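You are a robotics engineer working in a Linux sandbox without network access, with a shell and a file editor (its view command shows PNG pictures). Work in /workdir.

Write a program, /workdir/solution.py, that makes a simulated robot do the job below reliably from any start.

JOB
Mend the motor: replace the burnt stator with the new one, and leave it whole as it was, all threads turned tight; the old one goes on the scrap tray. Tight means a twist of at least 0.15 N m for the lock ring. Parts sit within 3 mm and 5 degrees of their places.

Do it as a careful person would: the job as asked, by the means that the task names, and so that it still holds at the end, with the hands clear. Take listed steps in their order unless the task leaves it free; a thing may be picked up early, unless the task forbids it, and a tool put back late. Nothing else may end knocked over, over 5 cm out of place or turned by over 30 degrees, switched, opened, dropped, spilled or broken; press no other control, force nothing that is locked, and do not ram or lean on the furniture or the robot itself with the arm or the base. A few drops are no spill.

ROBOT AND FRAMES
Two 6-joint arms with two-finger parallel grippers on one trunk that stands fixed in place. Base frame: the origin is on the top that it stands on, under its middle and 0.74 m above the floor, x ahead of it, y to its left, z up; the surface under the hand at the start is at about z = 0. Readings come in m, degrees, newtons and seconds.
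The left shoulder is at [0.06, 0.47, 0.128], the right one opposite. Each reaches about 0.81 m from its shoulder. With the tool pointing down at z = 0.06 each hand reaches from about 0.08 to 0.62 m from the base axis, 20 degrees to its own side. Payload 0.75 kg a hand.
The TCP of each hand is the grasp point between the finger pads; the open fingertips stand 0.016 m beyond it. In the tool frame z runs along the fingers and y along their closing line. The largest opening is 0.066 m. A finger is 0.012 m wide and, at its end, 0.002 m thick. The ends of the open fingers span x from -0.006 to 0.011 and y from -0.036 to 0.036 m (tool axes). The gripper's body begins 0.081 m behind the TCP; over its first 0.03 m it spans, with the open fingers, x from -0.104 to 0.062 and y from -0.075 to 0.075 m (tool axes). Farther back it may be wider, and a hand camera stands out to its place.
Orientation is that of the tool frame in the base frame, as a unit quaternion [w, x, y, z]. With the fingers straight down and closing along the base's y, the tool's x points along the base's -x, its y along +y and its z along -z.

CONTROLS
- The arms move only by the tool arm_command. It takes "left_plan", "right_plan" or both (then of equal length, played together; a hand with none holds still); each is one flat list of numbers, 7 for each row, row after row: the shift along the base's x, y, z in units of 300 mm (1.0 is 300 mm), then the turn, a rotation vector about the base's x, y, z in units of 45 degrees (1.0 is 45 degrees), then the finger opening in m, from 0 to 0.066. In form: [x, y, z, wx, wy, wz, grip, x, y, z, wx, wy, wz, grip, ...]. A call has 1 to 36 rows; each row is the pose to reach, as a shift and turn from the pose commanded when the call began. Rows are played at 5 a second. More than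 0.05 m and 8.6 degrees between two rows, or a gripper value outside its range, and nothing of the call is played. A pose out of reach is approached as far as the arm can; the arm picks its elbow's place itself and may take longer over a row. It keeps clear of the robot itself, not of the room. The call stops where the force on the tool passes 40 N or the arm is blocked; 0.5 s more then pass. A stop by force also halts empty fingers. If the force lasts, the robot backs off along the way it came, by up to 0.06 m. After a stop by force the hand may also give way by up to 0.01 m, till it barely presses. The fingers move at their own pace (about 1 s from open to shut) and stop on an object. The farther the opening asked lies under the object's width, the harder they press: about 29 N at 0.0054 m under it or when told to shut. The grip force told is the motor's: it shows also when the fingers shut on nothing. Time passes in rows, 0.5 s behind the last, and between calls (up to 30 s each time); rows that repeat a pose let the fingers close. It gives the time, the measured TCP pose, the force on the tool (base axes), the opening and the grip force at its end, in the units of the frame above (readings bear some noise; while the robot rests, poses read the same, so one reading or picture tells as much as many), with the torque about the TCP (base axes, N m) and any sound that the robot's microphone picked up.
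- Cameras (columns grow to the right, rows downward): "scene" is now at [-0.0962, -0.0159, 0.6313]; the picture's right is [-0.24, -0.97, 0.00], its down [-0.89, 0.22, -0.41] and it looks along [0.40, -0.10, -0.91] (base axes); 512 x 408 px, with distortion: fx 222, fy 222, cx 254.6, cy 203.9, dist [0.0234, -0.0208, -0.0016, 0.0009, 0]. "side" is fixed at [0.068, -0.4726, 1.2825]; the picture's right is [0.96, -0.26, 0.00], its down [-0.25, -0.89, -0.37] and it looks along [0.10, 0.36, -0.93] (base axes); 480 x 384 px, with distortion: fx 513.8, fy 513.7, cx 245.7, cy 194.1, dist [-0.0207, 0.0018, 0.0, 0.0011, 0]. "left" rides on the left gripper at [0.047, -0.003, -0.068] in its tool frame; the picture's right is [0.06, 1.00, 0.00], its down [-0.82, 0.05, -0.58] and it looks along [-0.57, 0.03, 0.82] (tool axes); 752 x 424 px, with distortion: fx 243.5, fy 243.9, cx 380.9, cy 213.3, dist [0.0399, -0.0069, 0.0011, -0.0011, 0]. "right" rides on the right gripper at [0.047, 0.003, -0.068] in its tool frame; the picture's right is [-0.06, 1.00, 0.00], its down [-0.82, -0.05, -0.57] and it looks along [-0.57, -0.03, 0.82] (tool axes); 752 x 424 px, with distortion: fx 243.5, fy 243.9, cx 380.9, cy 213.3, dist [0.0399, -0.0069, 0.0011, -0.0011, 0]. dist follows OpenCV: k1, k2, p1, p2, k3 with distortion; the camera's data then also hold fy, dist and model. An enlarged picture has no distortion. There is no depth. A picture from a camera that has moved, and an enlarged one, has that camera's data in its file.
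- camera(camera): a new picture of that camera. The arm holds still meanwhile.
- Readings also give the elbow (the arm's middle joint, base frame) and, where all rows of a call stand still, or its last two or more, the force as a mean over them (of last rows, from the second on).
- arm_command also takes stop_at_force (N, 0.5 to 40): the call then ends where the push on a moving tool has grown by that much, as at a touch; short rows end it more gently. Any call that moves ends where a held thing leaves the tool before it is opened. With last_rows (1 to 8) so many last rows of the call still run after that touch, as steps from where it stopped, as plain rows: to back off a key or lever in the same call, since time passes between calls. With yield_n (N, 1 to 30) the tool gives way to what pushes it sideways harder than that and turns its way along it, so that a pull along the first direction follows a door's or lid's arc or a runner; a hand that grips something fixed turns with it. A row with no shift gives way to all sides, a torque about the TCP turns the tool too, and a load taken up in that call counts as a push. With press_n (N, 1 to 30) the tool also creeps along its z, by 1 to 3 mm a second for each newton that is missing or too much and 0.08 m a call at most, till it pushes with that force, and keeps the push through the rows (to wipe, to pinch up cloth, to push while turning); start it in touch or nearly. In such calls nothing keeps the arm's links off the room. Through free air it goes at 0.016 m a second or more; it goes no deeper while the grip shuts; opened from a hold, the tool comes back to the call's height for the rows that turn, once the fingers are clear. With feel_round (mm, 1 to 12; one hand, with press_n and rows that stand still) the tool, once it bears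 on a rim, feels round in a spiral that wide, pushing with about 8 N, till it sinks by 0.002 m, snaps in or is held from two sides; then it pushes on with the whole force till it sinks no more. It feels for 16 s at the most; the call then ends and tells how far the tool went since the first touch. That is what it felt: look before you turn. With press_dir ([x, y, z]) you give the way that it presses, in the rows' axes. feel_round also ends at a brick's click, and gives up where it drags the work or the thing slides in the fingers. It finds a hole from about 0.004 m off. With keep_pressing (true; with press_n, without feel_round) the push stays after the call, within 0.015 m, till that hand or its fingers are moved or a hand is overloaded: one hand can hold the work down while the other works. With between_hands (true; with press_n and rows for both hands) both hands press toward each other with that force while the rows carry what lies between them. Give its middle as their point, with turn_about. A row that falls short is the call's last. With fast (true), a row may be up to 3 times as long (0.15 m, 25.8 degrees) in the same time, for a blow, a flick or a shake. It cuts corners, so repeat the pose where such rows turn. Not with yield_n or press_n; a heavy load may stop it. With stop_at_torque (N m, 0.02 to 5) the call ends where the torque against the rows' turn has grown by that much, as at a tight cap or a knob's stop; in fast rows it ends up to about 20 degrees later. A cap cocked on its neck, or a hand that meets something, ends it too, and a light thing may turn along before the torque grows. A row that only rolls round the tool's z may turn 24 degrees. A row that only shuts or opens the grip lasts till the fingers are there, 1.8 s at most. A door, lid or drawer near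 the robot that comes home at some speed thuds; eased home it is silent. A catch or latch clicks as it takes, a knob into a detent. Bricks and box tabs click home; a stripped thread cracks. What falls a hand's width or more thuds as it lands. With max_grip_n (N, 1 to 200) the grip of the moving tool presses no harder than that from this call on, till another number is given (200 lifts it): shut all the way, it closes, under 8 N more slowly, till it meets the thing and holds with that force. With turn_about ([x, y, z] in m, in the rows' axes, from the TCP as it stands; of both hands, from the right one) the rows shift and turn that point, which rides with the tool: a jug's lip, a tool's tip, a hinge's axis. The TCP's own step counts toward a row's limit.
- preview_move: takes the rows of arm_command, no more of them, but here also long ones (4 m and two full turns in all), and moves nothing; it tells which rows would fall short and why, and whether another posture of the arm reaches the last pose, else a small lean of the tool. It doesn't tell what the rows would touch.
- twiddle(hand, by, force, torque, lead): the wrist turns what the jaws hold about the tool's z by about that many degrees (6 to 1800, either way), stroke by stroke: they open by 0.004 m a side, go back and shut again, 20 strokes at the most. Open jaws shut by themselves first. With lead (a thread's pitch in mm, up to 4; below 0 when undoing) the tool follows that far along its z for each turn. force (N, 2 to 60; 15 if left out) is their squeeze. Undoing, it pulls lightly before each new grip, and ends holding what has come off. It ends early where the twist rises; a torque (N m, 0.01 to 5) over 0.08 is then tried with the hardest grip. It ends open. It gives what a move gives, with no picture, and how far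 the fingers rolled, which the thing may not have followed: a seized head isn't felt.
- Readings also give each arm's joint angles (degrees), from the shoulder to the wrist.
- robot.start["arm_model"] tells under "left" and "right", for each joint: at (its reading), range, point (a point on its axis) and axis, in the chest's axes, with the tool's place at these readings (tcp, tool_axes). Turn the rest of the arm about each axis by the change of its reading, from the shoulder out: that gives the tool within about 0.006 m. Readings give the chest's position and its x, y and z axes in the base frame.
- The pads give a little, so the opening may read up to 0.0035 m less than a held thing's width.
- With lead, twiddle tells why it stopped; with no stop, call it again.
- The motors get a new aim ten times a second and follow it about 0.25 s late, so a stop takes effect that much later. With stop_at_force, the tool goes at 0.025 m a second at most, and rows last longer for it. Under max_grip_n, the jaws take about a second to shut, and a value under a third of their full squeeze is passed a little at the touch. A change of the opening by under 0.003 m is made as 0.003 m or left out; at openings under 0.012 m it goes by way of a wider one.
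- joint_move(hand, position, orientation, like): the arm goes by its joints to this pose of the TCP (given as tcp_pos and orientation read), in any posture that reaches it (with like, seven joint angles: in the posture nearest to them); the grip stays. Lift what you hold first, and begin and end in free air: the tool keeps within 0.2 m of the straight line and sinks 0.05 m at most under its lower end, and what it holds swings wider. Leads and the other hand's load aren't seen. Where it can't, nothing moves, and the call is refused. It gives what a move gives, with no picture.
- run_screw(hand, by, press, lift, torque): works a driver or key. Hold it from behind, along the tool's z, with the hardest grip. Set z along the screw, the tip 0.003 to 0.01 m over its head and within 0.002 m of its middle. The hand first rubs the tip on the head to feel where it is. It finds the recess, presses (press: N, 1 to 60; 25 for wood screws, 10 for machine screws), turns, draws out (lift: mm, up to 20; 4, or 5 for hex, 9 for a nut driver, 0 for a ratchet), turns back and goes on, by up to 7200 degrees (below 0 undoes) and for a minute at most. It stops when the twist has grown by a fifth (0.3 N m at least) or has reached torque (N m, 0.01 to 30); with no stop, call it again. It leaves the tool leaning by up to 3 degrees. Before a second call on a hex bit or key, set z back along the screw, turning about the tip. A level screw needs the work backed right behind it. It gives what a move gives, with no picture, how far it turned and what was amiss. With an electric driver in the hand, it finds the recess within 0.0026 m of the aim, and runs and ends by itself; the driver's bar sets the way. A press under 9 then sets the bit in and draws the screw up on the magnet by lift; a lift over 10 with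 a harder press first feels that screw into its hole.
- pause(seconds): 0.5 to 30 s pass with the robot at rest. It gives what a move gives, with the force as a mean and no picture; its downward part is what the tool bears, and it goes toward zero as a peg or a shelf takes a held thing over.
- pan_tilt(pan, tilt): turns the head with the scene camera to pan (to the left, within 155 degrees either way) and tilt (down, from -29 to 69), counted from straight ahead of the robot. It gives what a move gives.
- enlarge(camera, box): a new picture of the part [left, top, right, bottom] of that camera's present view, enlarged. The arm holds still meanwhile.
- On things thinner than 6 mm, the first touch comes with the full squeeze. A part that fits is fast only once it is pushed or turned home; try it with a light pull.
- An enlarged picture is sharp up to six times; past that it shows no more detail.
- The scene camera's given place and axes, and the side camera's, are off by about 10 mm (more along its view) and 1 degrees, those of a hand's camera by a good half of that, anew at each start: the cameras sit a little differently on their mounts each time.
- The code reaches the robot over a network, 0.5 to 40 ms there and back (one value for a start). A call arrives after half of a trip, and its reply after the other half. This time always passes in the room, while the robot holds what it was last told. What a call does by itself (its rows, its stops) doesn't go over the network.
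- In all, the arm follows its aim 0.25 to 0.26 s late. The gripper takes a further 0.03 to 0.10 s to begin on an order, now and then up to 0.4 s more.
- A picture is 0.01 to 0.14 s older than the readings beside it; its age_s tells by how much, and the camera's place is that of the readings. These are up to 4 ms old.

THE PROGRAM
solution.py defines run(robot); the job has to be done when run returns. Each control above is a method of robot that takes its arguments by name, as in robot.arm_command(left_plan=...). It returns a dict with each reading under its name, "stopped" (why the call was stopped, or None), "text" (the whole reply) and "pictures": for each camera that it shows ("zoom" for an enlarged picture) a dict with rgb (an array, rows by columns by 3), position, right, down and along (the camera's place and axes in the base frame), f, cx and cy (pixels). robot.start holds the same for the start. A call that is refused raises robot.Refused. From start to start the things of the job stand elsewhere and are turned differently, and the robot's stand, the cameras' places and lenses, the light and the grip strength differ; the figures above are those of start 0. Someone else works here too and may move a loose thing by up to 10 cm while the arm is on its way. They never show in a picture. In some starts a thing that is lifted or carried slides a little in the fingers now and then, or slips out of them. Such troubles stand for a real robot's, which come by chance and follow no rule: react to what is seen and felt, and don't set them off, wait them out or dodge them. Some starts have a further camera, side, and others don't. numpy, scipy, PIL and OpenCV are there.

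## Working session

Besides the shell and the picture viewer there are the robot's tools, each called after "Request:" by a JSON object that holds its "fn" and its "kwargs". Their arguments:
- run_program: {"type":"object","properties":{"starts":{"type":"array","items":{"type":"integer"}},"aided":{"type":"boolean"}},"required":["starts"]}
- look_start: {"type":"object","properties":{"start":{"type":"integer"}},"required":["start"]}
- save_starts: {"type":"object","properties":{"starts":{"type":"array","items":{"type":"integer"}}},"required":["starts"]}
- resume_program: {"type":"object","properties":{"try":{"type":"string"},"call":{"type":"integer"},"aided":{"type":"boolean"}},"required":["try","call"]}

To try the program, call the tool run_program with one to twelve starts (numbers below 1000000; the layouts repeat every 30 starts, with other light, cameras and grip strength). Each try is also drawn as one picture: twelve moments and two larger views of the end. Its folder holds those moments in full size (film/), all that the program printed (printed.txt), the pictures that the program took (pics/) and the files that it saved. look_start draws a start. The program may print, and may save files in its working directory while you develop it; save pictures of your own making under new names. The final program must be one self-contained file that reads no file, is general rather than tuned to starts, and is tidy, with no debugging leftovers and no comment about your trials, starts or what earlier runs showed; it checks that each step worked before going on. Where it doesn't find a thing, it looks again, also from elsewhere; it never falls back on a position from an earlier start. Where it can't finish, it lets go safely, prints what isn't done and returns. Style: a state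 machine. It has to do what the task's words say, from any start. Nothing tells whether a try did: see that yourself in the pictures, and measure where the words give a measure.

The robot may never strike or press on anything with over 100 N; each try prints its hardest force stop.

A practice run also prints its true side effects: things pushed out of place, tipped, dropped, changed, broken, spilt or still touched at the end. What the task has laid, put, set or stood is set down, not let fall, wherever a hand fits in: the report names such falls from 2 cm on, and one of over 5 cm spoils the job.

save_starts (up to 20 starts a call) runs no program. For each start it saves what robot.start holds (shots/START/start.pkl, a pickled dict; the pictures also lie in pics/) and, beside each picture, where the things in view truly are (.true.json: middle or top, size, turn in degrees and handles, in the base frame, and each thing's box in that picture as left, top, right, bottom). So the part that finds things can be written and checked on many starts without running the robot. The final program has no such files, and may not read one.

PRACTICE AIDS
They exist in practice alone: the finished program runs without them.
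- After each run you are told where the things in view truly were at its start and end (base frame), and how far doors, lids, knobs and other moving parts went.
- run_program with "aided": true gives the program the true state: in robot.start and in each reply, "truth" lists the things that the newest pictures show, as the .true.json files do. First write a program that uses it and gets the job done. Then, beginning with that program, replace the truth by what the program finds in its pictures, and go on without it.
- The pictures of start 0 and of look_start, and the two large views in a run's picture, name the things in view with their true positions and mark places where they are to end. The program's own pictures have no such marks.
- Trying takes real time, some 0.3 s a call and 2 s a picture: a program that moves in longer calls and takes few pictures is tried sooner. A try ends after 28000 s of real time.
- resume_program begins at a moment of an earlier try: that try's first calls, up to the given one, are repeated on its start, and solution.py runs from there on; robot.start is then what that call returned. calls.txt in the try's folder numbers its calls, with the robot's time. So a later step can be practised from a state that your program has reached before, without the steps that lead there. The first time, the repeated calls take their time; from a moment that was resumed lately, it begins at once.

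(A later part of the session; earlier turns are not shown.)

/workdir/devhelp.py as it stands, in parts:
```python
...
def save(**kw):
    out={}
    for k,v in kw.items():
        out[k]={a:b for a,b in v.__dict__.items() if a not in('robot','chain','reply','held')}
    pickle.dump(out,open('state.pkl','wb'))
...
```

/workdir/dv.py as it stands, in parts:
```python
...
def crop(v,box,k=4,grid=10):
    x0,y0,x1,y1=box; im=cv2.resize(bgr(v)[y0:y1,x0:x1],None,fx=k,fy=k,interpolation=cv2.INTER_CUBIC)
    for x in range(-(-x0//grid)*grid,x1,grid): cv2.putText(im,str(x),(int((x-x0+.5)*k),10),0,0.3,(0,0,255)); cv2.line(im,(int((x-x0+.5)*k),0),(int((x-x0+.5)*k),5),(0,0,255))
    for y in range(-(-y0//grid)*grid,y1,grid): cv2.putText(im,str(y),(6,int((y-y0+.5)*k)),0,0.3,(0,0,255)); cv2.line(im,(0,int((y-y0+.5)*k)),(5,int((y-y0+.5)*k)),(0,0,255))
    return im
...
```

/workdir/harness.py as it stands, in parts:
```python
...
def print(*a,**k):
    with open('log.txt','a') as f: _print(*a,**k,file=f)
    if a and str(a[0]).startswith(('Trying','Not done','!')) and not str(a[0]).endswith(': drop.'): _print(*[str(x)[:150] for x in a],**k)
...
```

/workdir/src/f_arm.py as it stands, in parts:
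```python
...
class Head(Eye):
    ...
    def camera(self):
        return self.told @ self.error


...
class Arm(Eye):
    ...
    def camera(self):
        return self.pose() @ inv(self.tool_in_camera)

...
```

Request:
{"fn": "run_program", "kwargs": {"starts": [20,21,22,23,24,25,26,27,28,29], "aided": false}}

```text
start 20: the program ran to its end; ended at 743 s after 600 calls; force stops 0; side effects: none; picture: runs/060_start20/film.png
truly, at the start (base frame, m): thrust stand middle [0.232, -0.051, 0.043], turned -125.0 degrees; new stator middle [0.263, 0.238, 0.012], turned -117.0 degrees; lock ring middle [0.232, -0.051, 0.08], turned -125.0 degrees; propeller rotor middle [0.232, -0.051, 0.087], turned -125.0 degrees; wire guard middle [0.232, -0.051, 0.085], turned -125.0 degrees; burnt stator middle [0.232, -0.051, 0.069], turned -125.0 degrees; scrap tray top [0.301, -0.309, 0.004], turned -70.0 degrees; motor leaflet middle [0.497, -0.124, 0.133], turned -91.0 degrees; scrap tray middle [0.301, -0.309, 0.014], turned -70.0 degrees; spares tray middle [0.263, 0.238, 0.007], turned -117.0 degrees
truly, at the end (base frame, m): thrust stand middle [0.232, -0.051, 0.043], turned -125.0 degrees; new stator middle [0.232, -0.051, 0.069], turned -156.0 degrees; lock ring middle [0.232, -0.051, 0.08], turned -143.0 degrees; propeller rotor middle [0.232, -0.051, 0.087], turned 55.0 degrees; wire guard middle [0.232, -0.051, 0.085], turned -125.0 degrees; burnt stator middle [0.305, -0.307, 0.012], turned 134.0 degrees; scrap tray top [0.301, -0.309, 0.004], turned -70.0 degrees; scrap tray middle [0.301, -0.309, 0.014], turned -70.0 degrees; spares tray middle [0.263, 0.238, 0.007], turned -117.0 degrees; motor leaflet middle [0.497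, -0.124, 0.133], turned -91.0 degrees

start 21: the program ran to its end; ended at 734 s after 609 calls; force stops 0; side effects: none; picture: runs/060_start21/film.png
truly, at the start (base frame, m): thrust stand middle [0.213, -0.042, 0.043], turned -77.0 degrees; new stator middle [0.177, 0.199, 0.012], turned -111.0 degrees; propeller rotor middle [0.213, -0.042, 0.087], turned -77.0 degrees; wire guard middle [0.213, -0.042, 0.085], turned -77.0 degrees; scrap tray top [0.267, -0.258, 0.004], turned -76.0 degrees; motor leaflet middle [0.463, -0.049, 0.133], turned -93.0 degrees; scrap tray middle [0.267, -0.258, 0.014], turned -76.0 degrees; spares tray middle [0.177, 0.199, 0.007], turned -111.0 degrees
truly, at the end (base frame, m): thrust stand middle [0.213, -0.042, 0.043], turned -77.0 degrees; new stator middle [0.214, -0.043, 0.069], turned -108.0 degrees; lock ring middle [0.213, -0.042, 0.08], turned -116.0 degrees; propeller rotor middle [0.213, -0.042, 0.087], turned -77.0 degrees; wire guard middle [0.213, -0.042, 0.085], turned -77.0 degrees; burnt stator middle [0.269, -0.258, 0.012], turned -59.0 degrees; scrap tray top [0.267, -0.258, 0.004], turned -76.0 degrees; scrap tray middle [0.267, -0.258, 0.014], turned -76.0 degrees; spares tray middle [0.177, 0.199, 0.007], turned -111.0 degrees

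start 22: the program ran to its end; ended at 794 s after 653 calls; force stops 0; side effects: none; picture: runs/060_start22/film.png
truly, at the start (base frame, m): thrust stand middle [0.295, 0.033, 0.043], turned -124.0 degrees; new stator middle [0.324, 0.279, 0.012], turned -115.0 degrees; lock ring middle [0.295, 0.033, 0.08], turned -124.0 degrees; propeller rotor middle [0.295, 0.033, 0.087], turned -124.0 degrees; wire guard middle [0.295, 0.033, 0.085], turned -124.0 degrees; burnt stator middle [0.295, 0.033, 0.069], turned -124.0 degrees; scrap tray top [0.369, -0.23, 0.004], turned -91.0 degrees; scrap tray middle [0.369, -0.23, 0.014], turned -91.0 degrees; spares tray middle [0.324, 0.279, 0.007], turned -115.0 degrees; motor leaflet middle [0.578, 0.147, 0.133], turned -97.0 degrees
truly, at the end (base frame, m): thrust stand middle [0.295, 0.033, 0.043], turned -124.0 degrees; new stator middle [0.294, 0.032, 0.069], turned -155.0 degrees; lock ring middle [0.295, 0.033, 0.08], turned 11.0 degrees; propeller rotor middle [0.295, 0.033, 0.087], turned -124.0 degrees; wire guard middle [0.295, 0.033, 0.085], turned -124.0 degrees; burnt stator middle [0.371, -0.229, 0.012], turned -151.0 degrees; scrap tray top [0.369, -0.23, 0.004], turned -91.0 degrees; spares tray middle [0.324, 0.279, 0.007], turned -115.0 degrees; scrap tray middle [0.369, -0.23, 0.014], turned -91.0 degrees; motor leaflet middle [0.578, 0.147, 0.133], turned -97.0 degrees

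start 23: the program ran to its end; ended at 998 s after 763 calls; force stops 0; side effects: none; picture: runs/060_start23/film.png
truly, at the start (base frame, m): thrust stand middle [0.256, 0.056, 0.043], turned -81.0 degrees; new stator middle [0.319, 0.291, 0.012], turned -97.0 degrees; lock ring middle [0.256, 0.056, 0.08], turned -81.0 degrees; propeller rotor middle [0.256, 0.056, 0.087], turned -81.0 degrees; wire guard middle [0.256, 0.056, 0.085], turned -81.0 degrees; burnt stator middle [0.256, 0.056, 0.069], turned -81.0 degrees; scrap tray top [0.321, -0.223, 0.004], turned -110.0 degrees; spares tray middle [0.319, 0.291, 0.007], turned -97.0 degrees; scrap tray middle [0.321, -0.223, 0.014], turned -110.0 degrees; motor leaflet middle [0.558, -0.068, 0.133], turned -81.0 degrees
truly, at the end (base frame, m): thrust stand middle [0.256, 0.056, 0.043], turned -81.0 degrees; new stator middle [0.256, 0.056, 0.069], turned -82.0 degrees; lock ring middle [0.256, 0.056, 0.08], turned -95.0 degrees; propeller rotor middle [0.256, 0.056, 0.087], turned 99.0 degrees; wire guard middle [0.256, 0.056, 0.085], turned -81.0 degrees; burnt stator middle [0.321, -0.225, 0.012], turned -121.0 degrees; scrap tray top [0.321, -0.223, 0.004], turned -110.0 degrees; spares tray middle [0.319, 0.291, 0.007], turned -97.0 degrees; scrap tray middle [0.321, -0.223, 0.014], turned -110.0 degrees
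Trying to pull the rotor off: the left arm was stopped: stopped in row 4 (left hand): the held thing left the tool; the commanded pose is now the measured one.

start 24: the program ran to its end; ended at 783 s after 627 calls; force stops 0; side effects: none; picture: runs/060_start24/film.png
truly, at the start (base frame, m): thrust stand middle [0.208, -0.064, 0.043], turned -80.0 degrees; new stator middle [0.221, 0.241, 0.012], turned -82.0 degrees; propeller rotor middle [0.208, -0.064, 0.087], turned -80.0 degrees; wire guard middle [0.208, -0.064, 0.085], turned -80.0 degrees; scrap tray top [0.188, -0.286, 0.004], turned -89.0 degrees; motor leaflet middle [0.464, -0.084, 0.133], turned -89.0 degrees; scrap tray middle [0.188, -0.286, 0.014], turned -89.0 degrees; spares tray middle [0.221, 0.241, 0.007], turned -82.0 degrees
truly, at the end (base frame, m): thrust stand middle [0.208, -0.064, 0.043], turned -80.0 degrees; new stator middle [0.208, -0.064, 0.069], turned -49.0 degrees; lock ring middle [0.208, -0.064, 0.08], turned -165.0 degrees; propeller rotor middle [0.208, -0.064, 0.087], turned -80.0 degrees; wire guard middle [0.208, -0.064, 0.085], turned -80.0 degrees; burnt stator middle [0.191, -0.285, 0.012], turned 149.0 degrees; scrap tray top [0.188, -0.286, 0.004], turned -89.0 degrees; scrap tray middle [0.188, -0.286, 0.014], turned -89.0 degrees; spares tray middle [0.221, 0.241, 0.007], turned -82.0 degrees; motor leaflet middle [0.464, -0.084, 0.133], turned -89.0 degrees

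start 25: the program ran to its end; ended at 773 s after 604 calls; force stops 0; side effects: none; picture: runs/060_start25/film.png
truly, at the start (base frame, m): thrust stand middle [0.225, 0.01, 0.043], turned -75.0 degrees; new stator middle [0.28, 0.229, 0.012], turned -100.0 degrees; lock ring middle [0.225, 0.01, 0.08], turned -75.0 degrees; propeller rotor middle [0.225, 0.01, 0.087], turned -75.0 degrees; wire guard middle [0.225, 0.01, 0.085], turned -75.0 degrees; scrap tray top [0.253, -0.231, 0.004], turned -76.0 degrees; motor leaflet middle [0.486, 0.105, 0.133], turned -95.0 degrees; spares tray middle [0.28, 0.229, 0.007], turned -100.0 degrees; scrap tray middle [0.253, -0.231, 0.014], turned -76.0 degrees
truly, at the end (base frame, m): thrust stand middle [0.225, 0.01, 0.043], turned -75.0 degrees; new stator middle [0.225, 0.009, 0.069], turned -75.0 degrees; lock ring middle [0.225, 0.01, 0.08], turned -113.0 degrees; propeller rotor middle [0.225, 0.01, 0.087], turned -75.0 degrees; wire guard middle [0.225, 0.01, 0.085], turned -74.0 degrees; burnt stator middle [0.253, -0.232, 0.012], turned -120.0 degrees; scrap tray top [0.253, -0.231, 0.004], turned -76.0 degrees; scrap tray middle [0.253, -0.231, 0.014], turned -76.0 degrees; spares tray middle [0.28, 0.229, 0.007], turned -100.0 degrees; motor leaflet middle [0.486, 0.105, 0.133], turned -95.0 degrees

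start 26: the program ran to its end; ended at 775 s after 631 calls; force stops 0; side effects: none; picture: runs/060_start26/film.png
truly, at the start (base frame, m): thrust stand middle [0.247, -0.014, 0.043], turned -94.0 degrees; new stator middle [0.271, 0.23, 0.012], turned -84.0 degrees; lock ring middle [0.247, -0.014, 0.08], turned -94.0 degrees; propeller rotor middle [0.247, -0.014, 0.087], turned -94.0 degrees; wire guard middle [0.247, -0.014, 0.085], turned -94.0 degrees; burnt stator middle [0.247, -0.014, 0.069], turned -94.0 degrees; scrap tray top [0.339, -0.266, 0.004], turned -98.0 degrees; scrap tray middle [0.339, -0.266, 0.014], turned -98.0 degrees; motor leaflet middle [0.497, 0.095, 0.133], turned -83.0 degrees; spares tray middle [0.271, 0.23, 0.007], turned -84.0 degrees
truly, at the end (base frame, m): thrust stand middle [0.247, -0.014, 0.043], turned -94.0 degrees; new stator middle [0.247, -0.014, 0.069], turned -93.0 degrees; lock ring middle [0.247, -0.014, 0.08], turned 53.0 degrees; propeller rotor middle [0.247, -0.014, 0.087], turned -94.0 degrees; wire guard middle [0.247, -0.014, 0.085], turned -94.0 degrees; burnt stator middle [0.339, -0.267, 0.012], turned -121.0 degrees; scrap tray top [0.339, -0.266, 0.004], turned -98.0 degrees; scrap tray middle [0.339, -0.266, 0.014], turned -98.0 degrees; spares tray middle [0.271, 0.23, 0.007], turned -84.0 degrees; motor leaflet middle [0.497, 0.095, 0.133], turned -83.0 degrees

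start 27: the program ran to its end; ended at 784 s after 617 calls; force stops 0; side effects: none; picture: runs/060_start27/film.png
truly, at the start (base frame, m): thrust stand middle [0.286, 0.011, 0.043], turned -68.0 degrees; new stator middle [0.364, 0.268, 0.012], turned -66.0 degrees; lock ring middle [0.286, 0.011, 0.08], turned -68.0 degrees; propeller rotor middle [0.286, 0.011, 0.087], turned -68.0 degrees; wire guard middle [0.286, 0.011, 0.085], turned -68.0 degrees; burnt stator middle [0.286, 0.011, 0.069], turned -68.0 degrees; scrap tray top [0.34, -0.288, 0.004], turned -60.0 degrees; scrap tray middle [0.34, -0.288, 0.014], turned -60.0 degrees; motor leaflet middle [0.544, -0.05, 0.133], turned -90.0 degrees; spares tray middle [0.364, 0.268, 0.007], turned -66.0 degrees
truly, at the end (base frame, m): thrust stand middle [0.286, 0.012, 0.043], turned -68.0 degrees; new stator middle [0.286, 0.011, 0.069], turned 172.0 degrees; lock ring middle [0.286, 0.012, 0.08], turned -106.0 degrees; propeller rotor middle [0.286, 0.012, 0.087], turned -69.0 degrees; wire guard middle [0.286, 0.012, 0.085], turned -68.0 degrees; burnt stator middle [0.341, -0.288, 0.012], turned -44.0 degrees; scrap tray top [0.34, -0.288, 0.004], turned -60.0 degrees; scrap tray middle [0.34, -0.288, 0.014], turned -60.0 degrees; spares tray middle [0.364, 0.268, 0.007], turned -66.0 degrees

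start 28: the program ran to its end; ended at 852 s after 678 calls; force stops 0; side effects: none; picture: runs/060_start28/film.png
truly, at the start (base frame, m): thrust stand middle [0.243, -0.021, 0.043], turned -103.0 degrees; new stator middle [0.307, 0.293, 0.012], turned -84.0 degrees; lock ring middle [0.243, -0.021, 0.08], turned -103.0 degrees; propeller rotor middle [0.243, -0.021, 0.087], turned -103.0 degrees; wire guard middle [0.243, -0.021, 0.085], turned -103.0 degrees; burnt stator middle [0.243, -0.021, 0.069], turned -103.0 degrees; scrap tray top [0.262, -0.264, 0.004], turned -110.0 degrees; scrap tray middle [0.262, -0.264, 0.014], turned -110.0 degrees; motor leaflet middle [0.507, 0.048, 0.133], turned -91.0 degrees; spares tray middle [0.307, 0.293, 0.007], turned -84.0 degrees
truly, at the end (base frame, m): thrust stand middle [0.243, -0.021, 0.043], turned -103.0 degrees; new stator middle [0.244, -0.021, 0.069], turned -103.0 degrees; lock ring middle [0.243, -0.021, 0.08], turned 43.0 degrees; propeller rotor middle [0.243, -0.021, 0.087], turned 76.0 degrees; wire guard middle [0.243, -0.021, 0.085], turned -103.0 degrees; burnt stator middle [0.262, -0.265, 0.012], turned -150.0 degrees; scrap tray top [0.262, -0.264, 0.004], turned -110.0 degrees; spares tray middle [0.307, 0.293, 0.007], turned -84.0 degrees; scrap tray middle [0.262, -0.264, 0.014], turned -110.0 degrees

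start 29: the program ran to its end; ended at 741 s after 597 calls; force stops 0; side effects: none; picture: runs/060_start29/film.png
truly, at the start (base frame, m): thrust stand middle [0.239, -0.06, 0.043], turned -95.0 degrees; new stator middle [0.269, 0.145, 0.012], turned -57.0 degrees; lock ring middle [0.239, -0.06, 0.08], turned -95.0 degrees; propeller rotor middle [0.239, -0.06, 0.087], turned -95.0 degrees; wire guard middle [0.239, -0.06, 0.085], turned -95.0 degrees; burnt stator middle [0.239, -0.06, 0.069], turned -95.0 degrees; scrap tray top [0.281, -0.266, 0.004], turned -76.0 degrees; scrap tray middle [0.281, -0.266, 0.014], turned -76.0 degrees; spares tray middle [0.269, 0.145, 0.007], turned -57.0 degrees; motor leaflet middle [0.513, -0.026, 0.133], turned -80.0 degrees
truly, at the end (base frame, m): thrust stand middle [0.239, -0.06, 0.043], turned -95.0 degrees; new stator middle [0.238, -0.06, 0.069], turned -64.0 degrees; lock ring middle [0.239, -0.06, 0.08], turned -126.0 degrees; propeller rotor middle [0.239, -0.06, 0.087], turned -95.0 degrees; wire guard middle [0.239, -0.06, 0.085], turned -95.0 degrees; burnt stator middle [0.282, -0.267, 0.012], turned -135.0 degrees; scrap tray top [0.281, -0.266, 0.004], turned -76.0 degrees; scrap tray middle [0.281, -0.266, 0.014], turned -76.0 degrees; spares tray middle [0.269, 0.145, 0.007], turned -57.0 degrees
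```

View /workdir/runs/060_start23/film.png

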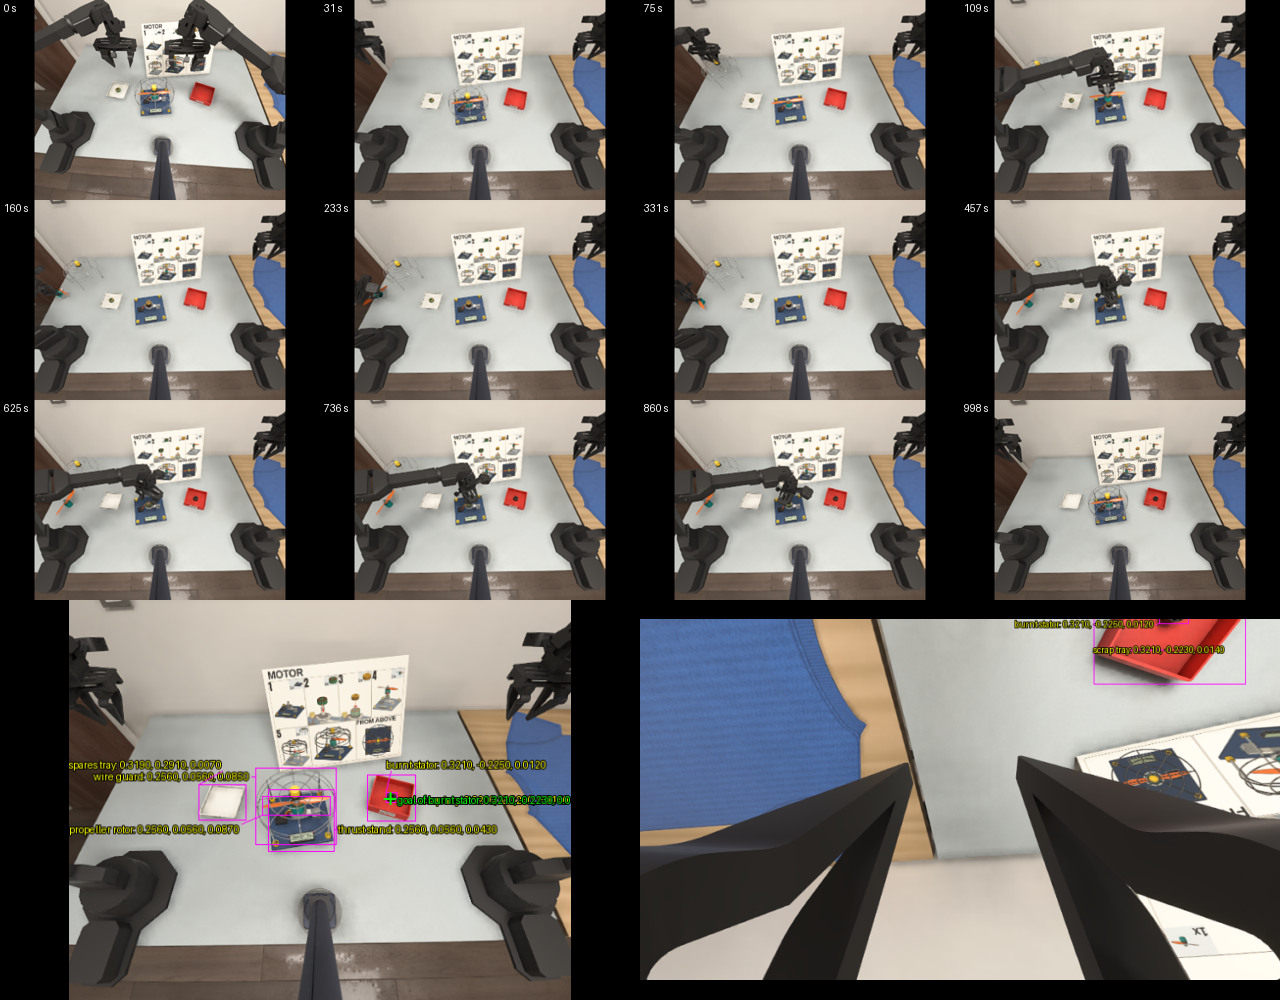

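```bash
cd /workdir; ls runs/060_start23 runs/060_start23/film; ls runs/060_start23/pics | wc -l; for s in 20 21 22 23 24 25 26 27 28 29; do echo "== $s: $(cat runs/060_start$s/printed.txt)"; done; head -5 runs/060_start23/calls.txt | cut -c1-400; grep -n -i "left the tool" runs/060_start23/calls.txt | cut -c1-400
```

```text
runs/060_start23:
calls.txt
film
film.png
pics
printed.txt
solution.py

runs/060_start23/film:
00_0s.png
01_31s.png
02_75s.png
03_109s.png
04_160s.png
05_233s.png
06_331s.png
07_457s.png
08_625s.png
09_736s.png
10_860s.png
11_998s.png
284
== 20: 
== 21: 
== 22: 
== 23: Trying to pull the rotor off: the left arm was stopped: stopped in row 4 (left hand): the held thing left the tool; the commanded pose is now the measured one.
== 24: 
== 25: 
== 26: 
== 27: 
== 28: 
== 29: 
1 3.8 s arm_command
2 6.5 s arm_command
3 6.5 s camera
4 6.5 s enlarge
5 11.8 s arm_command
```

```bash
cd /workdir && python3 - <<'EOF'
import glob
from PIL import Image, ImageDraw
out=Image.new('RGB',(1500,4*300))
for k,s in enumerate(range(20,30)):
    f=sorted(glob.glob(f'runs/060_start{s}/film/*.png'))[-1]
    im=Image.open(f).convert('RGB'); w,h=im.size
    c=im.crop((int(w*.22),int(h*.33),int(w*.80),int(h*.77))).resize((500,300),Image.LANCZOS)
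    ImageDraw.Draw(c).text((4,4),str(s),fill=(255,0,0))
    out.paste(c,((k%3)*500,(k//3)*300))
out.save('v/a.png'); print(w,h)
EOF
ls runs/060_start23/pics | sed -n 20,70p | tr '\n' ' '; awk '$2>125 && $2<200' runs/060_start23/calls.txt | tr '\n' ';'
```

```text
640 400
016_zoom.png 017_zoom.json 017_zoom.png 018_zoom.json 018_zoom.png 020_zoom.json 020_zoom.png 021_zoom.json 021_zoom.png 023_zoom.json 023_zoom.png 024_zoom.json 024_zoom.png 025_zoom.json 025_zoom.png 026_zoom.json 026_zoom.png 029_left.json 029_left.png 033_left.json 033_left.png 037_left.json 037_left.png 038_zoom.json 038_zoom.png 052_left.json 052_left.png 053_zoom.json 053_zoom.png 070_left.json 070_left.png 071_zoom.json 071_zoom.png 077_left.json 077_left.png 080_left.json 080_left.png 081_zoom.json 081_zoom.png 097_left.json 097_left.png 098_zoom.json 098_zoom.png 102_left.json 102_left.png 103_zoom.json 103_zoom.png 108_left.json 108_left.png 109_zoom.json 109_zoom.png 85 132.8 s arm_command;86 135.4 s arm_command;87 136.5 s arm_command;88 136.6 s camera;89 136.6 s enlarge;90 138.0 s arm_command;91 139.4 s arm_command;92 139.4 s camera;93 139.4 s enlarge;94 141.1 s arm_command;95 142.2 s arm_command;96 143.3 s arm_command;97 144.7 s arm_command;98 148.5 s arm_command;99 154.3 s arm_command;100 159.8 s arm_command;101 160.6 s arm_command;102 161.3 s arm_command;103 162.0 s arm_command;104 162.8 s arm_command;105 163.5 s arm_command;106 164.2 s arm_command;107 164.9 s arm_command;108 165.8 s arm_command;109 166.5 s arm_command;110 167.2 s arm_command;111 168.0 s arm_command;112 168.7 s arm_command;113 169.4 s arm_command;114 170.2 s arm_command;115 170.9 s arm_command;116 171.6 s arm_command;117 172.8 s arm_command;118 173.9 s arm_command;119 175.4 s arm_command;120 182.8 s arm_command;121 184.4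 s arm_command;122 186.5 s arm_command;123 187.5 s arm_command;124 187.5 s camera;125 187.5 s enlarge;126 187.8 s camera;127 188.0 s enlarge;128 197.4 s arm_command;
```

View /workdir/v/a.png

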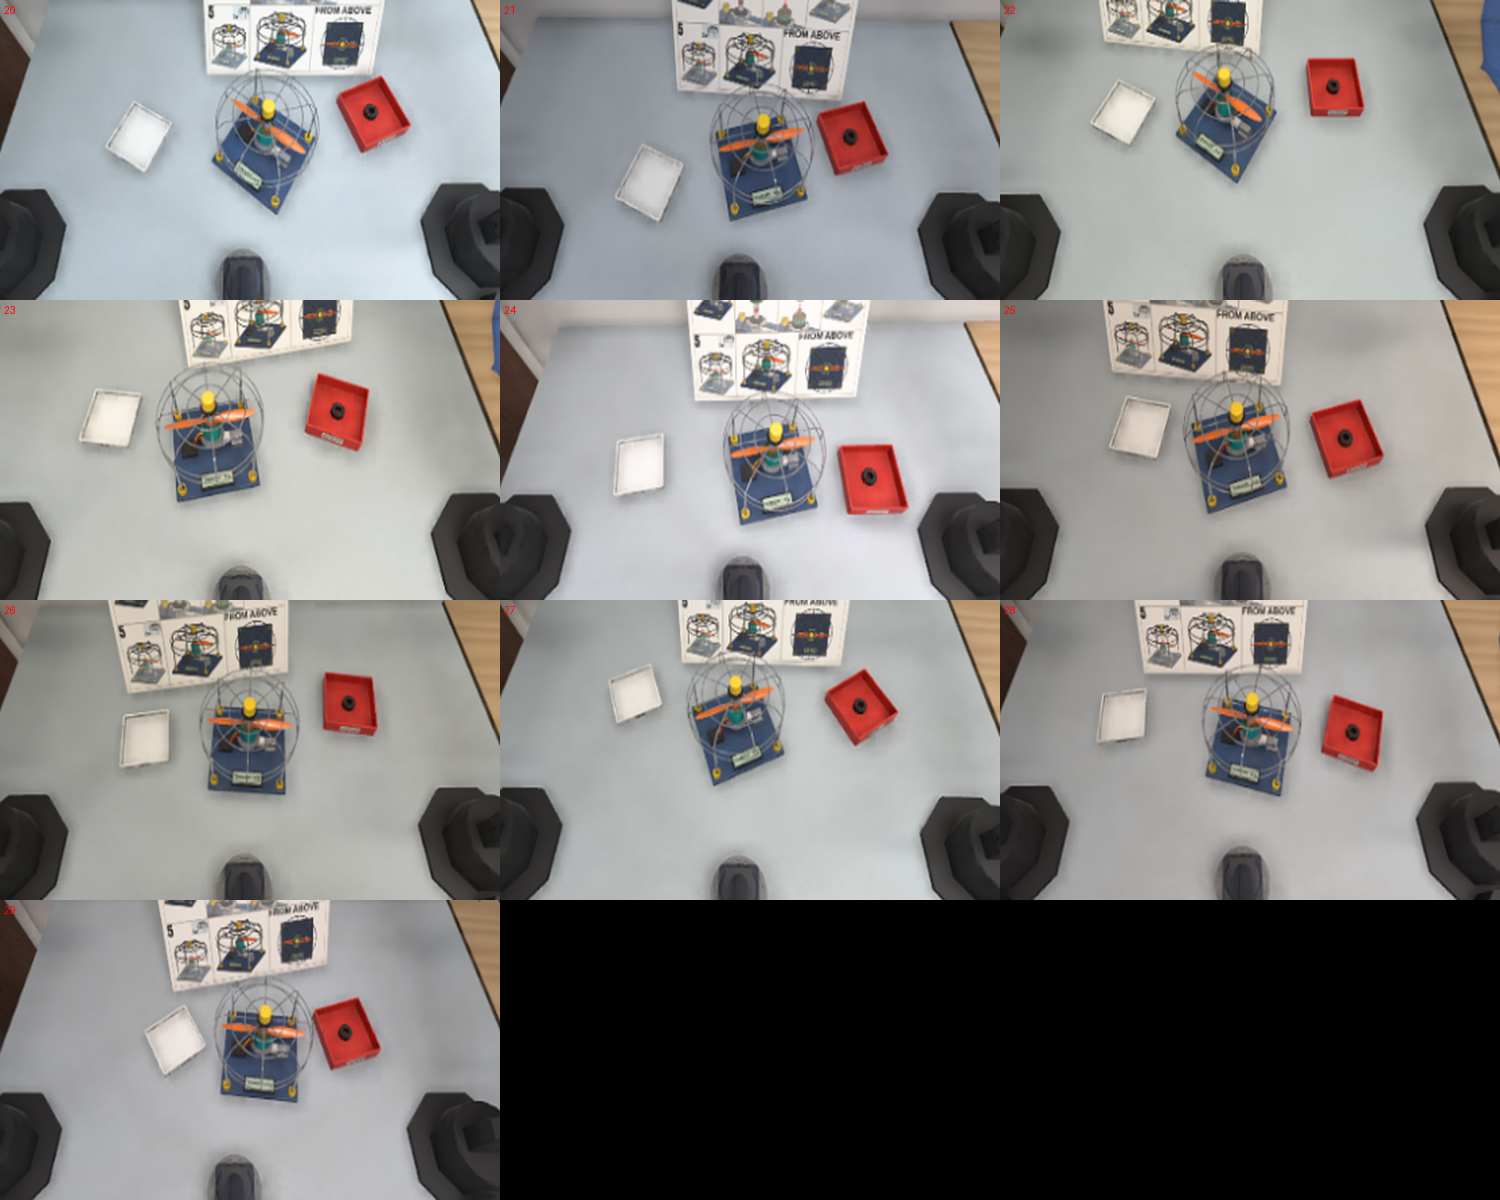

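```bash
cd /workdir && grep -n -B6 -A12 "pause" runs/060_start23/calls.txt | cut -d- -f2- | tr '\n' ';'; echo; ls runs/060_start23/pics | grep png | awk -F_ '$1>95 && $1<260' | tr '\n' ' '
```

```text
67 101.9 s arm_command;68 103.1 s arm_command;69 104.4 s arm_command;70 106.5 s arm_command;71 109.2 s arm_command;72 111.0 s arm_command;73:73 112.6 s pause;74 113.9 s arm_command;75 115.2 s arm_command;76 116.5 s arm_command;77 119.3 s arm_command;78 120.3 s arm_command;79 120.3 s camera;80 120.4 s enlarge;81 121.7 s arm_command;82 123.7 s arm_command;83 123.7 s camera;84 124.0 s enlarge;85 132.8 s arm_command;
097_left.png 098_zoom.png 102_left.png 103_zoom.png 108_left.png 109_zoom.png 112_left.png 113_zoom.png 149_left.png 150_zoom.png 151_left.png 152_zoom.png 157_left.png 158_zoom.png 161_left.png 162_zoom.png 195_left.png 196_zoom.png 199_left.png 200_zoom.png 240_left.png 241_zoom.png 244_left.png 245_zoom.png 259_left.png 
```

```bash
cd /workdir && python3 - <<'EOF'
from PIL import Image, ImageDraw
n=['080_left','097_left','102_left','108_left','112_left','149_left','151_left','157_left','161_left','195_left','199_left','240_left']
out=Image.new('RGB',(1500,4*282))
for k,s in enumerate(n):
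    c=Image.open(f'runs/060_start23/pics/{s}.png').convert('RGB').resize((500,282),Image.LANCZOS)
    ImageDraw.Draw(c).text((4,4),s,fill=(255,0,0))
    out.paste(c,((k%3)*500,(k//3)*282))
out.save('v/a.png')
EOF
```

```text
(no output)
```

View /workdir/v/a.png

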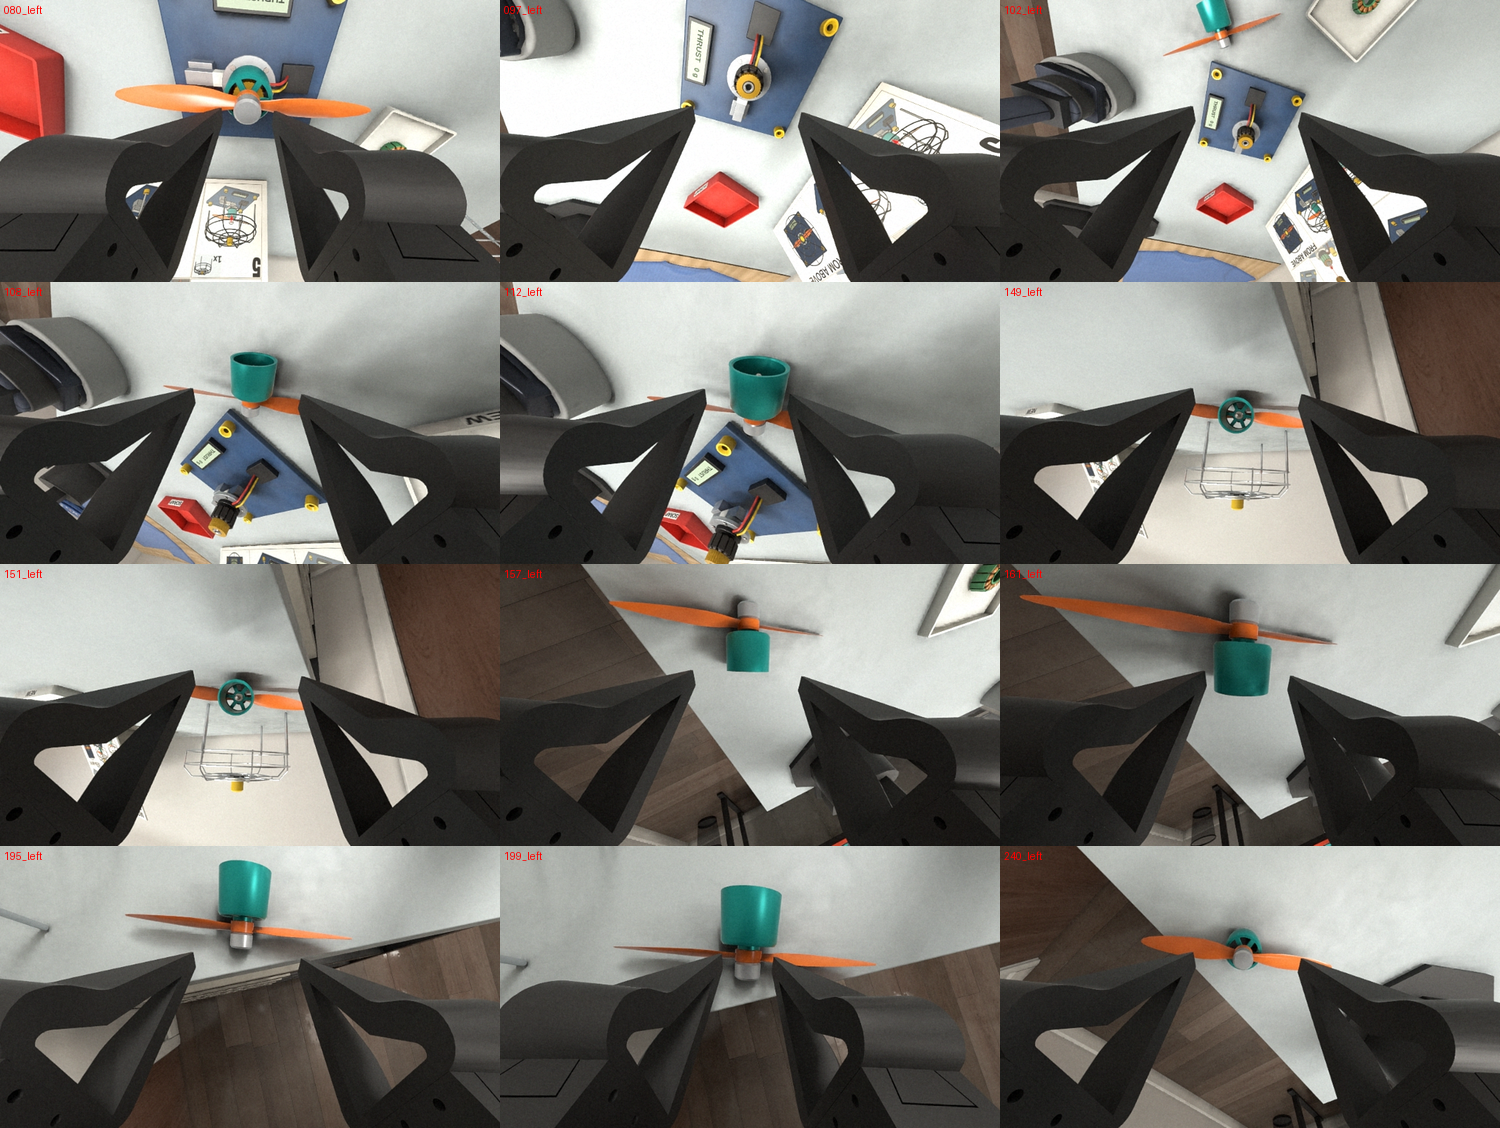

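```bash
cd /workdir && python3 - <<'EOF'
import itertools
for s in (20,23):
    L=[l.split() for l in open(f'runs/060_start{s}/calls.txt')]
    print('==',s)
    for k,g in itertools.groupby(L,key=lambda l:l[3]=='arm_command'):
        g=list(g)
        if k and int(g[0][0])>330 and len(g)>12:
            t=[float(x[1]) for x in g]
            print(g[0][0],g[-1][0],len(g),'last dt',[round(b-a,1) for a,b in zip(t[-9:-1],t[-8:])])
EOF
ls runs | sed 's/.*start//' | sort -n | uniq | tr '\n' ' '
```

```text
== 20
336 373 38 last dt [0.9, 1.0, 0.9, 1.2, 1.1, 0.9, 5.0, 4.9]
376 416 41 last dt [1.0, 0.9, 0.9, 1.3, 1.0, 0.9, 4.9, 5.0]
419 459 41 last dt [0.9, 1.1, 0.9, 1.1, 1.0, 0.9, 4.9, 5.0]
462 490 29 last dt [0.9, 0.9, 1.0, 0.9, 0.9, 0.9, 1.2, 1.1]
517 544 28 last dt [0.8, 0.7, 0.7, 0.7, 0.7, 1.2, 1.1, 1.3]
576 596 21 last dt [0.7, 0.7, 0.7, 0.8, 0.7, 1.1, 1.1, 1.6]
== 23
405 424 20 last dt [0.8, 0.7, 0.7, 0.8, 0.7, 1.1, 1.2, 1.3]
437 450 14 last dt [1.1, 1.1, 1.1, 1.2, 1.1, 2.5, 6.5, 1.0]
461 473 13 last dt [0.9, 0.9, 1.0, 0.7, 0.7, 1.2, 1.1, 1.3]
489 526 38 last dt [1.0, 0.9, 0.9, 1.2, 0.9, 0.9, 5.1, 5.1]
529 567 39 last dt [0.9, 0.9, 1.0, 1.1, 0.9, 1.0, 4.9, 5.0]
570 607 38 last dt [0.9, 0.9, 1.0, 1.1, 0.9, 1.0, 4.9, 5.0]
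610 640 31 last dt [1.0, 0.9, 0.9, 1.0, 0.9, 0.9, 1.2, 0.9]
669 694 26 last dt [0.7, 0.7, 0.7, 0.8, 0.7, 1.1, 1.2, 1.3]
706 718 13 last dt [1.2, 1.1, 1.1, 1.1, 1.2, 1.1, 1.3, 6.4]
730 759 30 last dt [0.7, 0.8, 0.7, 0.7, 0.8, 1.1, 1.1, 1.6]
0 1 2 3 4 5 6 7 8 9 10 11 12 13 14 15 16 17 18 19 20 21 22 23 24 25 26 27 28 29 30 31 32 33 34 35 36 37 38 39 40 41 42 43 44 46 47 49 60 61 62 63 64 65 66 67 68 69 70 71 72 73 74 75 76 77 78 79 90 91 93 95 96 97 99 100 102 104 105 107 109 
```

```bash
cd /workdir && cp solution.py old/final_v9.py && cat > solution.py <<'EOF'
import numpy as np

def run(robot):
    s = robot.start
    hand = min(("left", "right"), key=lambda h: s[h + "_grip_width"])
    print(hand, "width", s[hand + "_grip_width"], "torque at last twist", s[hand + "_torque"])
    for _ in range(3):
        r = robot.pause(seconds=1.0)
        print("holding", r[hand + "_torque"])
    r = robot.arm_command(**{hand + "_plan": [0, 0, 0, 0, 0, 0, 0.038] * 3})
    print("opened", r[hand + "_torque"], r[hand + "_grip_width"])
    r = robot.arm_command(**{hand + "_plan": [0, 0, 0.03, 0, 0, 0, 0.038] * 3})
    for _ in range(6):
        r = robot.arm_command(**{hand + "_plan": [0, 0, 0, 0, 0, -1.5 / 45, 0.038, 0, 0, 0, 0, 0, -3 / 45, 0.038]})
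        print("same turn in free air", r[hand + "_torque"])
EOF
```

```text
(no output)
```

Request:
{"fn": "resume_program", "kwargs": {"try": "060_start20", "call": 488, "aided": false}}

```text
start 20: the program ran to its end; ended at 637 s after 11 calls; force stops 0; side effects: none; picture: runs/061_start20/film.png
truly, at the start (base frame, m): thrust stand middle [0.232, -0.051, 0.043], turned -125.0 degrees; new stator middle [0.263, 0.238, 0.012], turned -117.0 degrees; lock ring middle [0.232, -0.051, 0.08], turned -125.0 degrees; propeller rotor middle [0.232, -0.051, 0.087], turned -125.0 degrees; wire guard middle [0.232, -0.051, 0.085], turned -125.0 degrees; burnt stator middle [0.232, -0.051, 0.069], turned -125.0 degrees; scrap tray top [0.301, -0.309, 0.004], turned -70.0 degrees; motor leaflet middle [0.497, -0.124, 0.133], turned -91.0 degrees; scrap tray middle [0.301, -0.309, 0.014], turned -70.0 degrees; spares tray middle [0.263, 0.238, 0.007], turned -117.0 degrees
truly, at the end (base frame, m): thrust stand middle [0.232, -0.051, 0.043], turned -125.0 degrees; new stator middle [0.232, -0.051, 0.069], turned -156.0 degrees; lock ring middle [0.232, -0.051, 0.08], turned -143.0 degrees; propeller rotor middle [0.148, -0.252, 0.027], turned 93.0 degrees; wire guard middle [0.434, -0.505, 0.073], turned 128.0 degrees; burnt stator middle [0.305, -0.307, 0.012], turned 134.0 degrees; scrap tray top [0.301, -0.309, 0.004], turned -70.0 degrees; motor leaflet middle [0.497, -0.124, 0.133], turned -91.0 degrees; scrap tray middle [0.301, -0.309, 0.014], turned -70.0 degrees; spares tray middle [0.263, 0.238, 0.007], turned -117.0 degrees
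right width 0.0222 torque at last twist [0.11, 0.06, 0.32]
holding [-0.09, 0.06, 0.16]
holding [-0.07, 0.03, 0.15]
holding [-0.04, 0.0, 0.13]
opened [0.03, -0.07, 0.07] 0.0382
same turn in free air [0.0, 0.01, 0.07]
same turn in free air [-0.09, 0.02, 0.05]
same turn in free air [0.1, 0.02, 0.05]
same turn in free air [0.11, -0.03, 0.08]
same turn in free air [0.03, -0.03, 0.07]
same turn in free air [0.11, -0.06, 0.12]
```

Request:
{"fn": "resume_program", "kwargs": {"try": "060_start23", "call": 638, "aided": false}}

```text
start 23: the program ran to its end; ended at 873 s after 11 calls; force stops 0; side effects: none; picture: runs/062_start23/film.png
truly, at the start (base frame, m): thrust stand middle [0.256, 0.056, 0.043], turned -81.0 degrees; new stator middle [0.319, 0.291, 0.012], turned -97.0 degrees; lock ring middle [0.256, 0.056, 0.08], turned -81.0 degrees; propeller rotor middle [0.256, 0.056, 0.087], turned -81.0 degrees; wire guard middle [0.256, 0.056, 0.085], turned -81.0 degrees; burnt stator middle [0.256, 0.056, 0.069], turned -81.0 degrees; scrap tray top [0.321, -0.223, 0.004], turned -110.0 degrees; spares tray middle [0.319, 0.291, 0.007], turned -97.0 degrees; scrap tray middle [0.321, -0.223, 0.014], turned -110.0 degrees; motor leaflet middle [0.558, -0.068, 0.133], turned -81.0 degrees
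truly, at the end (base frame, m): thrust stand middle [0.256, 0.056, 0.043], turned -81.0 degrees; new stator middle [0.256, 0.056, 0.069], turned -82.0 degrees; lock ring middle [0.256, 0.056, 0.08], turned -96.0 degrees; propeller rotor middle [0.296, 0.542, 0.027], turned 167.0 degrees; wire guard middle [0.51, 0.493, 0.073], turned -43.0 degrees; burnt stator middle [0.321, -0.225, 0.012], turned -121.0 degrees; scrap tray top [0.321, -0.223, 0.004], turned -110.0 degrees; spares tray middle [0.319, 0.291, 0.007], turned -97.0 degrees; scrap tray middle [0.321, -0.223, 0.014], turned -110.0 degrees; motor leaflet middle [0.558, -0.068, 0.133], turned -81.0 degrees
left width 0.0222 torque at last twist [-0.18, -0.06, 0.34]
holding [-0.29, -0.19, 0.23]
holding [-0.29, -0.24, 0.21]
holding [-0.02, -0.15, 0.13]
opened [-0.05, 0.01, 0.11] 0.0385
same turn in free air [-0.03, -0.09, 0.08]
same turn in free air [0.02, 0.02, 0.11]
same turn in free air [0.08, 0.01, 0.1]
same turn in free air [-0.08, -0.08, 0.01]
same turn in free air [0.09, -0.01, 0.1]
same turn in free air [0.0, -0.06, 0.05]
```

```bash
cd /workdir && cat > solution.py <<'EOF'
import numpy as np

def run(robot):
    s = robot.start
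    hand = min(("left", "right"), key=lambda h: s[h + "_grip_width"])
    def ring():
        t = robot.camera(camera=hand)["truth"]
        return [{k: v for k, v in x.items() if k not in ("box", "size", "handles")} for x in t if "ring" in str(x.get("name"))]
    def go(deg, grip, n=2):
        return robot.arm_command(**{hand + "_plan": [v for i in range(n) for v in (0, 0, 0, 0, 0, deg * (i + 1) / n / 45, grip)]})
    print(ring())
    go(0, 0.038, 3)
    go(6, 0.038); go(-3, 0.038); go(-3, 0.038)
    go(0, 0.0, 3)
    print("regripped", ring())
    for k in range(22):
        r = go(3, 0.0)
        print("undo", 3 * (k + 1), r[hand + "_torque"][2], r[hand + "_joint angles"][-1], [x.get("turn", x) for x in ring()])
    for k in range(30):
        r = go(-3, 0.0)
        print("do", 3 * (k + 1), r[hand + "_torque"][2], r[hand + "_joint angles"][-1], [x.get("turn", x) for x in ring()])
EOF
```

```text
(no output)
```

Request:
{"fn": "resume_program", "kwargs": {"try": "060_start23", "call": 638, "aided": true}}

```text
start 23: the program ran to its end; ended at 917 s after 111 calls; force stops 0; side effects: km lock is still touched; picture: runs/063_start23/film.png
truly, at the start (base frame, m): thrust stand middle [0.256, 0.056, 0.043], turned -81.0 degrees; new stator middle [0.319, 0.291, 0.012], turned -97.0 degrees; lock ring middle [0.256, 0.056, 0.08], turned -81.0 degrees; propeller rotor middle [0.256, 0.056, 0.087], turned -81.0 degrees; wire guard middle [0.256, 0.056, 0.085], turned -81.0 degrees; burnt stator middle [0.256, 0.056, 0.069], turned -81.0 degrees; scrap tray top [0.321, -0.223, 0.004], turned -110.0 degrees; spares tray middle [0.319, 0.291, 0.007], turned -97.0 degrees; scrap tray middle [0.321, -0.223, 0.014], turned -110.0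 degrees; motor leaflet middle [0.558, -0.068, 0.133], turned -81.0 degrees
truly, at the end (base frame, m): thrust stand middle [0.256, 0.056, 0.043], turned -81.0 degrees; new stator middle [0.256, 0.056, 0.069], turned -82.0 degrees; lock ring middle [0.256, 0.056, 0.08], turned -100.0 degrees; propeller rotor middle [0.296, 0.542, 0.027], turned 167.0 degrees; wire guard middle [0.51, 0.493, 0.073], turned -43.0 degrees; burnt stator middle [0.321, -0.225, 0.012], turned -121.0 degrees; scrap tray top [0.321, -0.223, 0.004], turned -110.0 degrees; spares tray middle [0.319, 0.291, 0.007], turned -97.0 degrees; scrap tray middle [0.321, -0.223, 0.014], turned -110.0 degrees; motor leaflet middle [0.558, -0.068, 0.133], turned -81.0 degrees
81], 'yaw': -67.0, 'tilt': 0, 'foot_top_z': [0.076, 0.085]}]
do 36 0.16 -21.3 [{'name': 'lock ring', 'centre': [0.256, 0.056, 0.081], 'yaw': -69.0, 'tilt': 0, 'foot_top_z': [0.076, 0.085]}]
do 39 0.15 -24.3 [{'name': 'lock ring', 'centre': [0.256, 0.056, 0.081], 'yaw': -72.0, 'tilt': 0, 'foot_top_z': [0.076, 0.085]}]
do 42 0.17 -26.9 [{'name': 'lock ring', 'centre': [0.256, 0.056, 0.081], 'yaw': -75.0, 'tilt': 0, 'foot_top_z': [0.076, 0.085]}]
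do 45 0.23 -29.8 [{'name': 'lock ring', 'centre': [0.256, 0.056, 0.081], 'yaw': -78.0, 'tilt': 0, 'foot_top_z': [0.076, 0.085]}]
do 48 0.2 -32.7 [{'name': 'lock ring', 'centre': [0.256, 0.056, 0.081], 'yaw': -81.0, 'tilt': 0, 'foot_top_z': [0.076, 0.085]}]
do 51 0.17 -36.3 [{'name': 'lock ring', 'centre': [0.256, 0.056, 0.08], 'yaw': -84.0, 'tilt': 0, 'foot_top_z': [0.076, 0.085]}]
do 54 0.28 -38.8 [{'name': 'lock ring', 'centre': [0.256, 0.056, 0.08], 'yaw': -87.0, 'tilt': 0, 'foot_top_z': [0.076, 0.085]}]
do 57 0.25 -41.7 [{'name': 'lock ring', 'centre': [0.256, 0.056, 0.08], 'yaw': -89.0, 'tilt': 0, 'foot_top_z': [0.076, 0.085]}]
do 60 0.32 -44.5 [{'name': 'lock ring', 'centre': [0.256, 0.056, 0.08], 'yaw': -91.0, 'tilt': 0, 'foot_top_z': [0.076, 0.085]}]
do 63 0.37 -47.4 [{'name': 'lock ring', 'centre': [0.256, 0.056, 0.08], 'yaw': -94.0, 'tilt': 0, 'foot_top_z': [0.076, 0.085]}]
do 66 0.43 -50.2 [{'name': 'lock ring', 'centre': [0.256, 0.056, 0.08], 'yaw': -96.0, 'tilt': 0, 'foot_top_z': [0.076, 0.085]}]
do 69 0.44 -53.3 [{'name': 'lock ring', 'centre': [0.256, 0.056, 0.08], 'yaw': -98.0, 'tilt': 0, 'foot_top_z': [0.076, 0.085]}]
do 72 0.47 -56.3 [{'name': 'lock ring', 'centre': [0.256, 0.056, 0.08], 'yaw': -99.0, 'tilt': 0, 'foot_top_z': [0.076, 0.085]}]
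do 75 0.4 -59.2 [{'name': 'lock ring', 'centre': [0.256, 0.056, 0.08], 'yaw': -99.0, 'tilt': 0, 'foot_top_z': [0.076, 0.085]}]
do 78 0.37 -62.4 [{'name': 'lock ring', 'centre': [0.256, 0.056, 0.08], 'yaw': -100.0, 'tilt': 0, 'foot_top_z': [0.076, 0.085]}]
do 81 0.34 -65.6 [{'name': 'lock ring', 'centre': [0.256, 0.056, 0.08], 'yaw': -100.0, 'tilt': 0, 'foot_top_z': [0.076, 0.085]}]
do 84 0.31 -68.8 [{'name': 'lock ring', 'centre': [0.256, 0.056, 0.08], 'yaw': -100.0, 'tilt': 0, 'foot_top_z': [0.076, 0.085]}]
do 87 0.2 -71.8 [{'name': 'lock ring', 'centre': [0.256, 0.056, 0.08], 'yaw': -100.0, 'tilt': 0, 'foot_top_z': [0.076, 0.085]}]
do 90 0.21 -74.9 [{'name': 'lock ring', 'centre': [0.256, 0.056, 0.08], 'yaw': -100.0, 'tilt': 0, 'foot_top_z': [0.076, 0.085]}]
```

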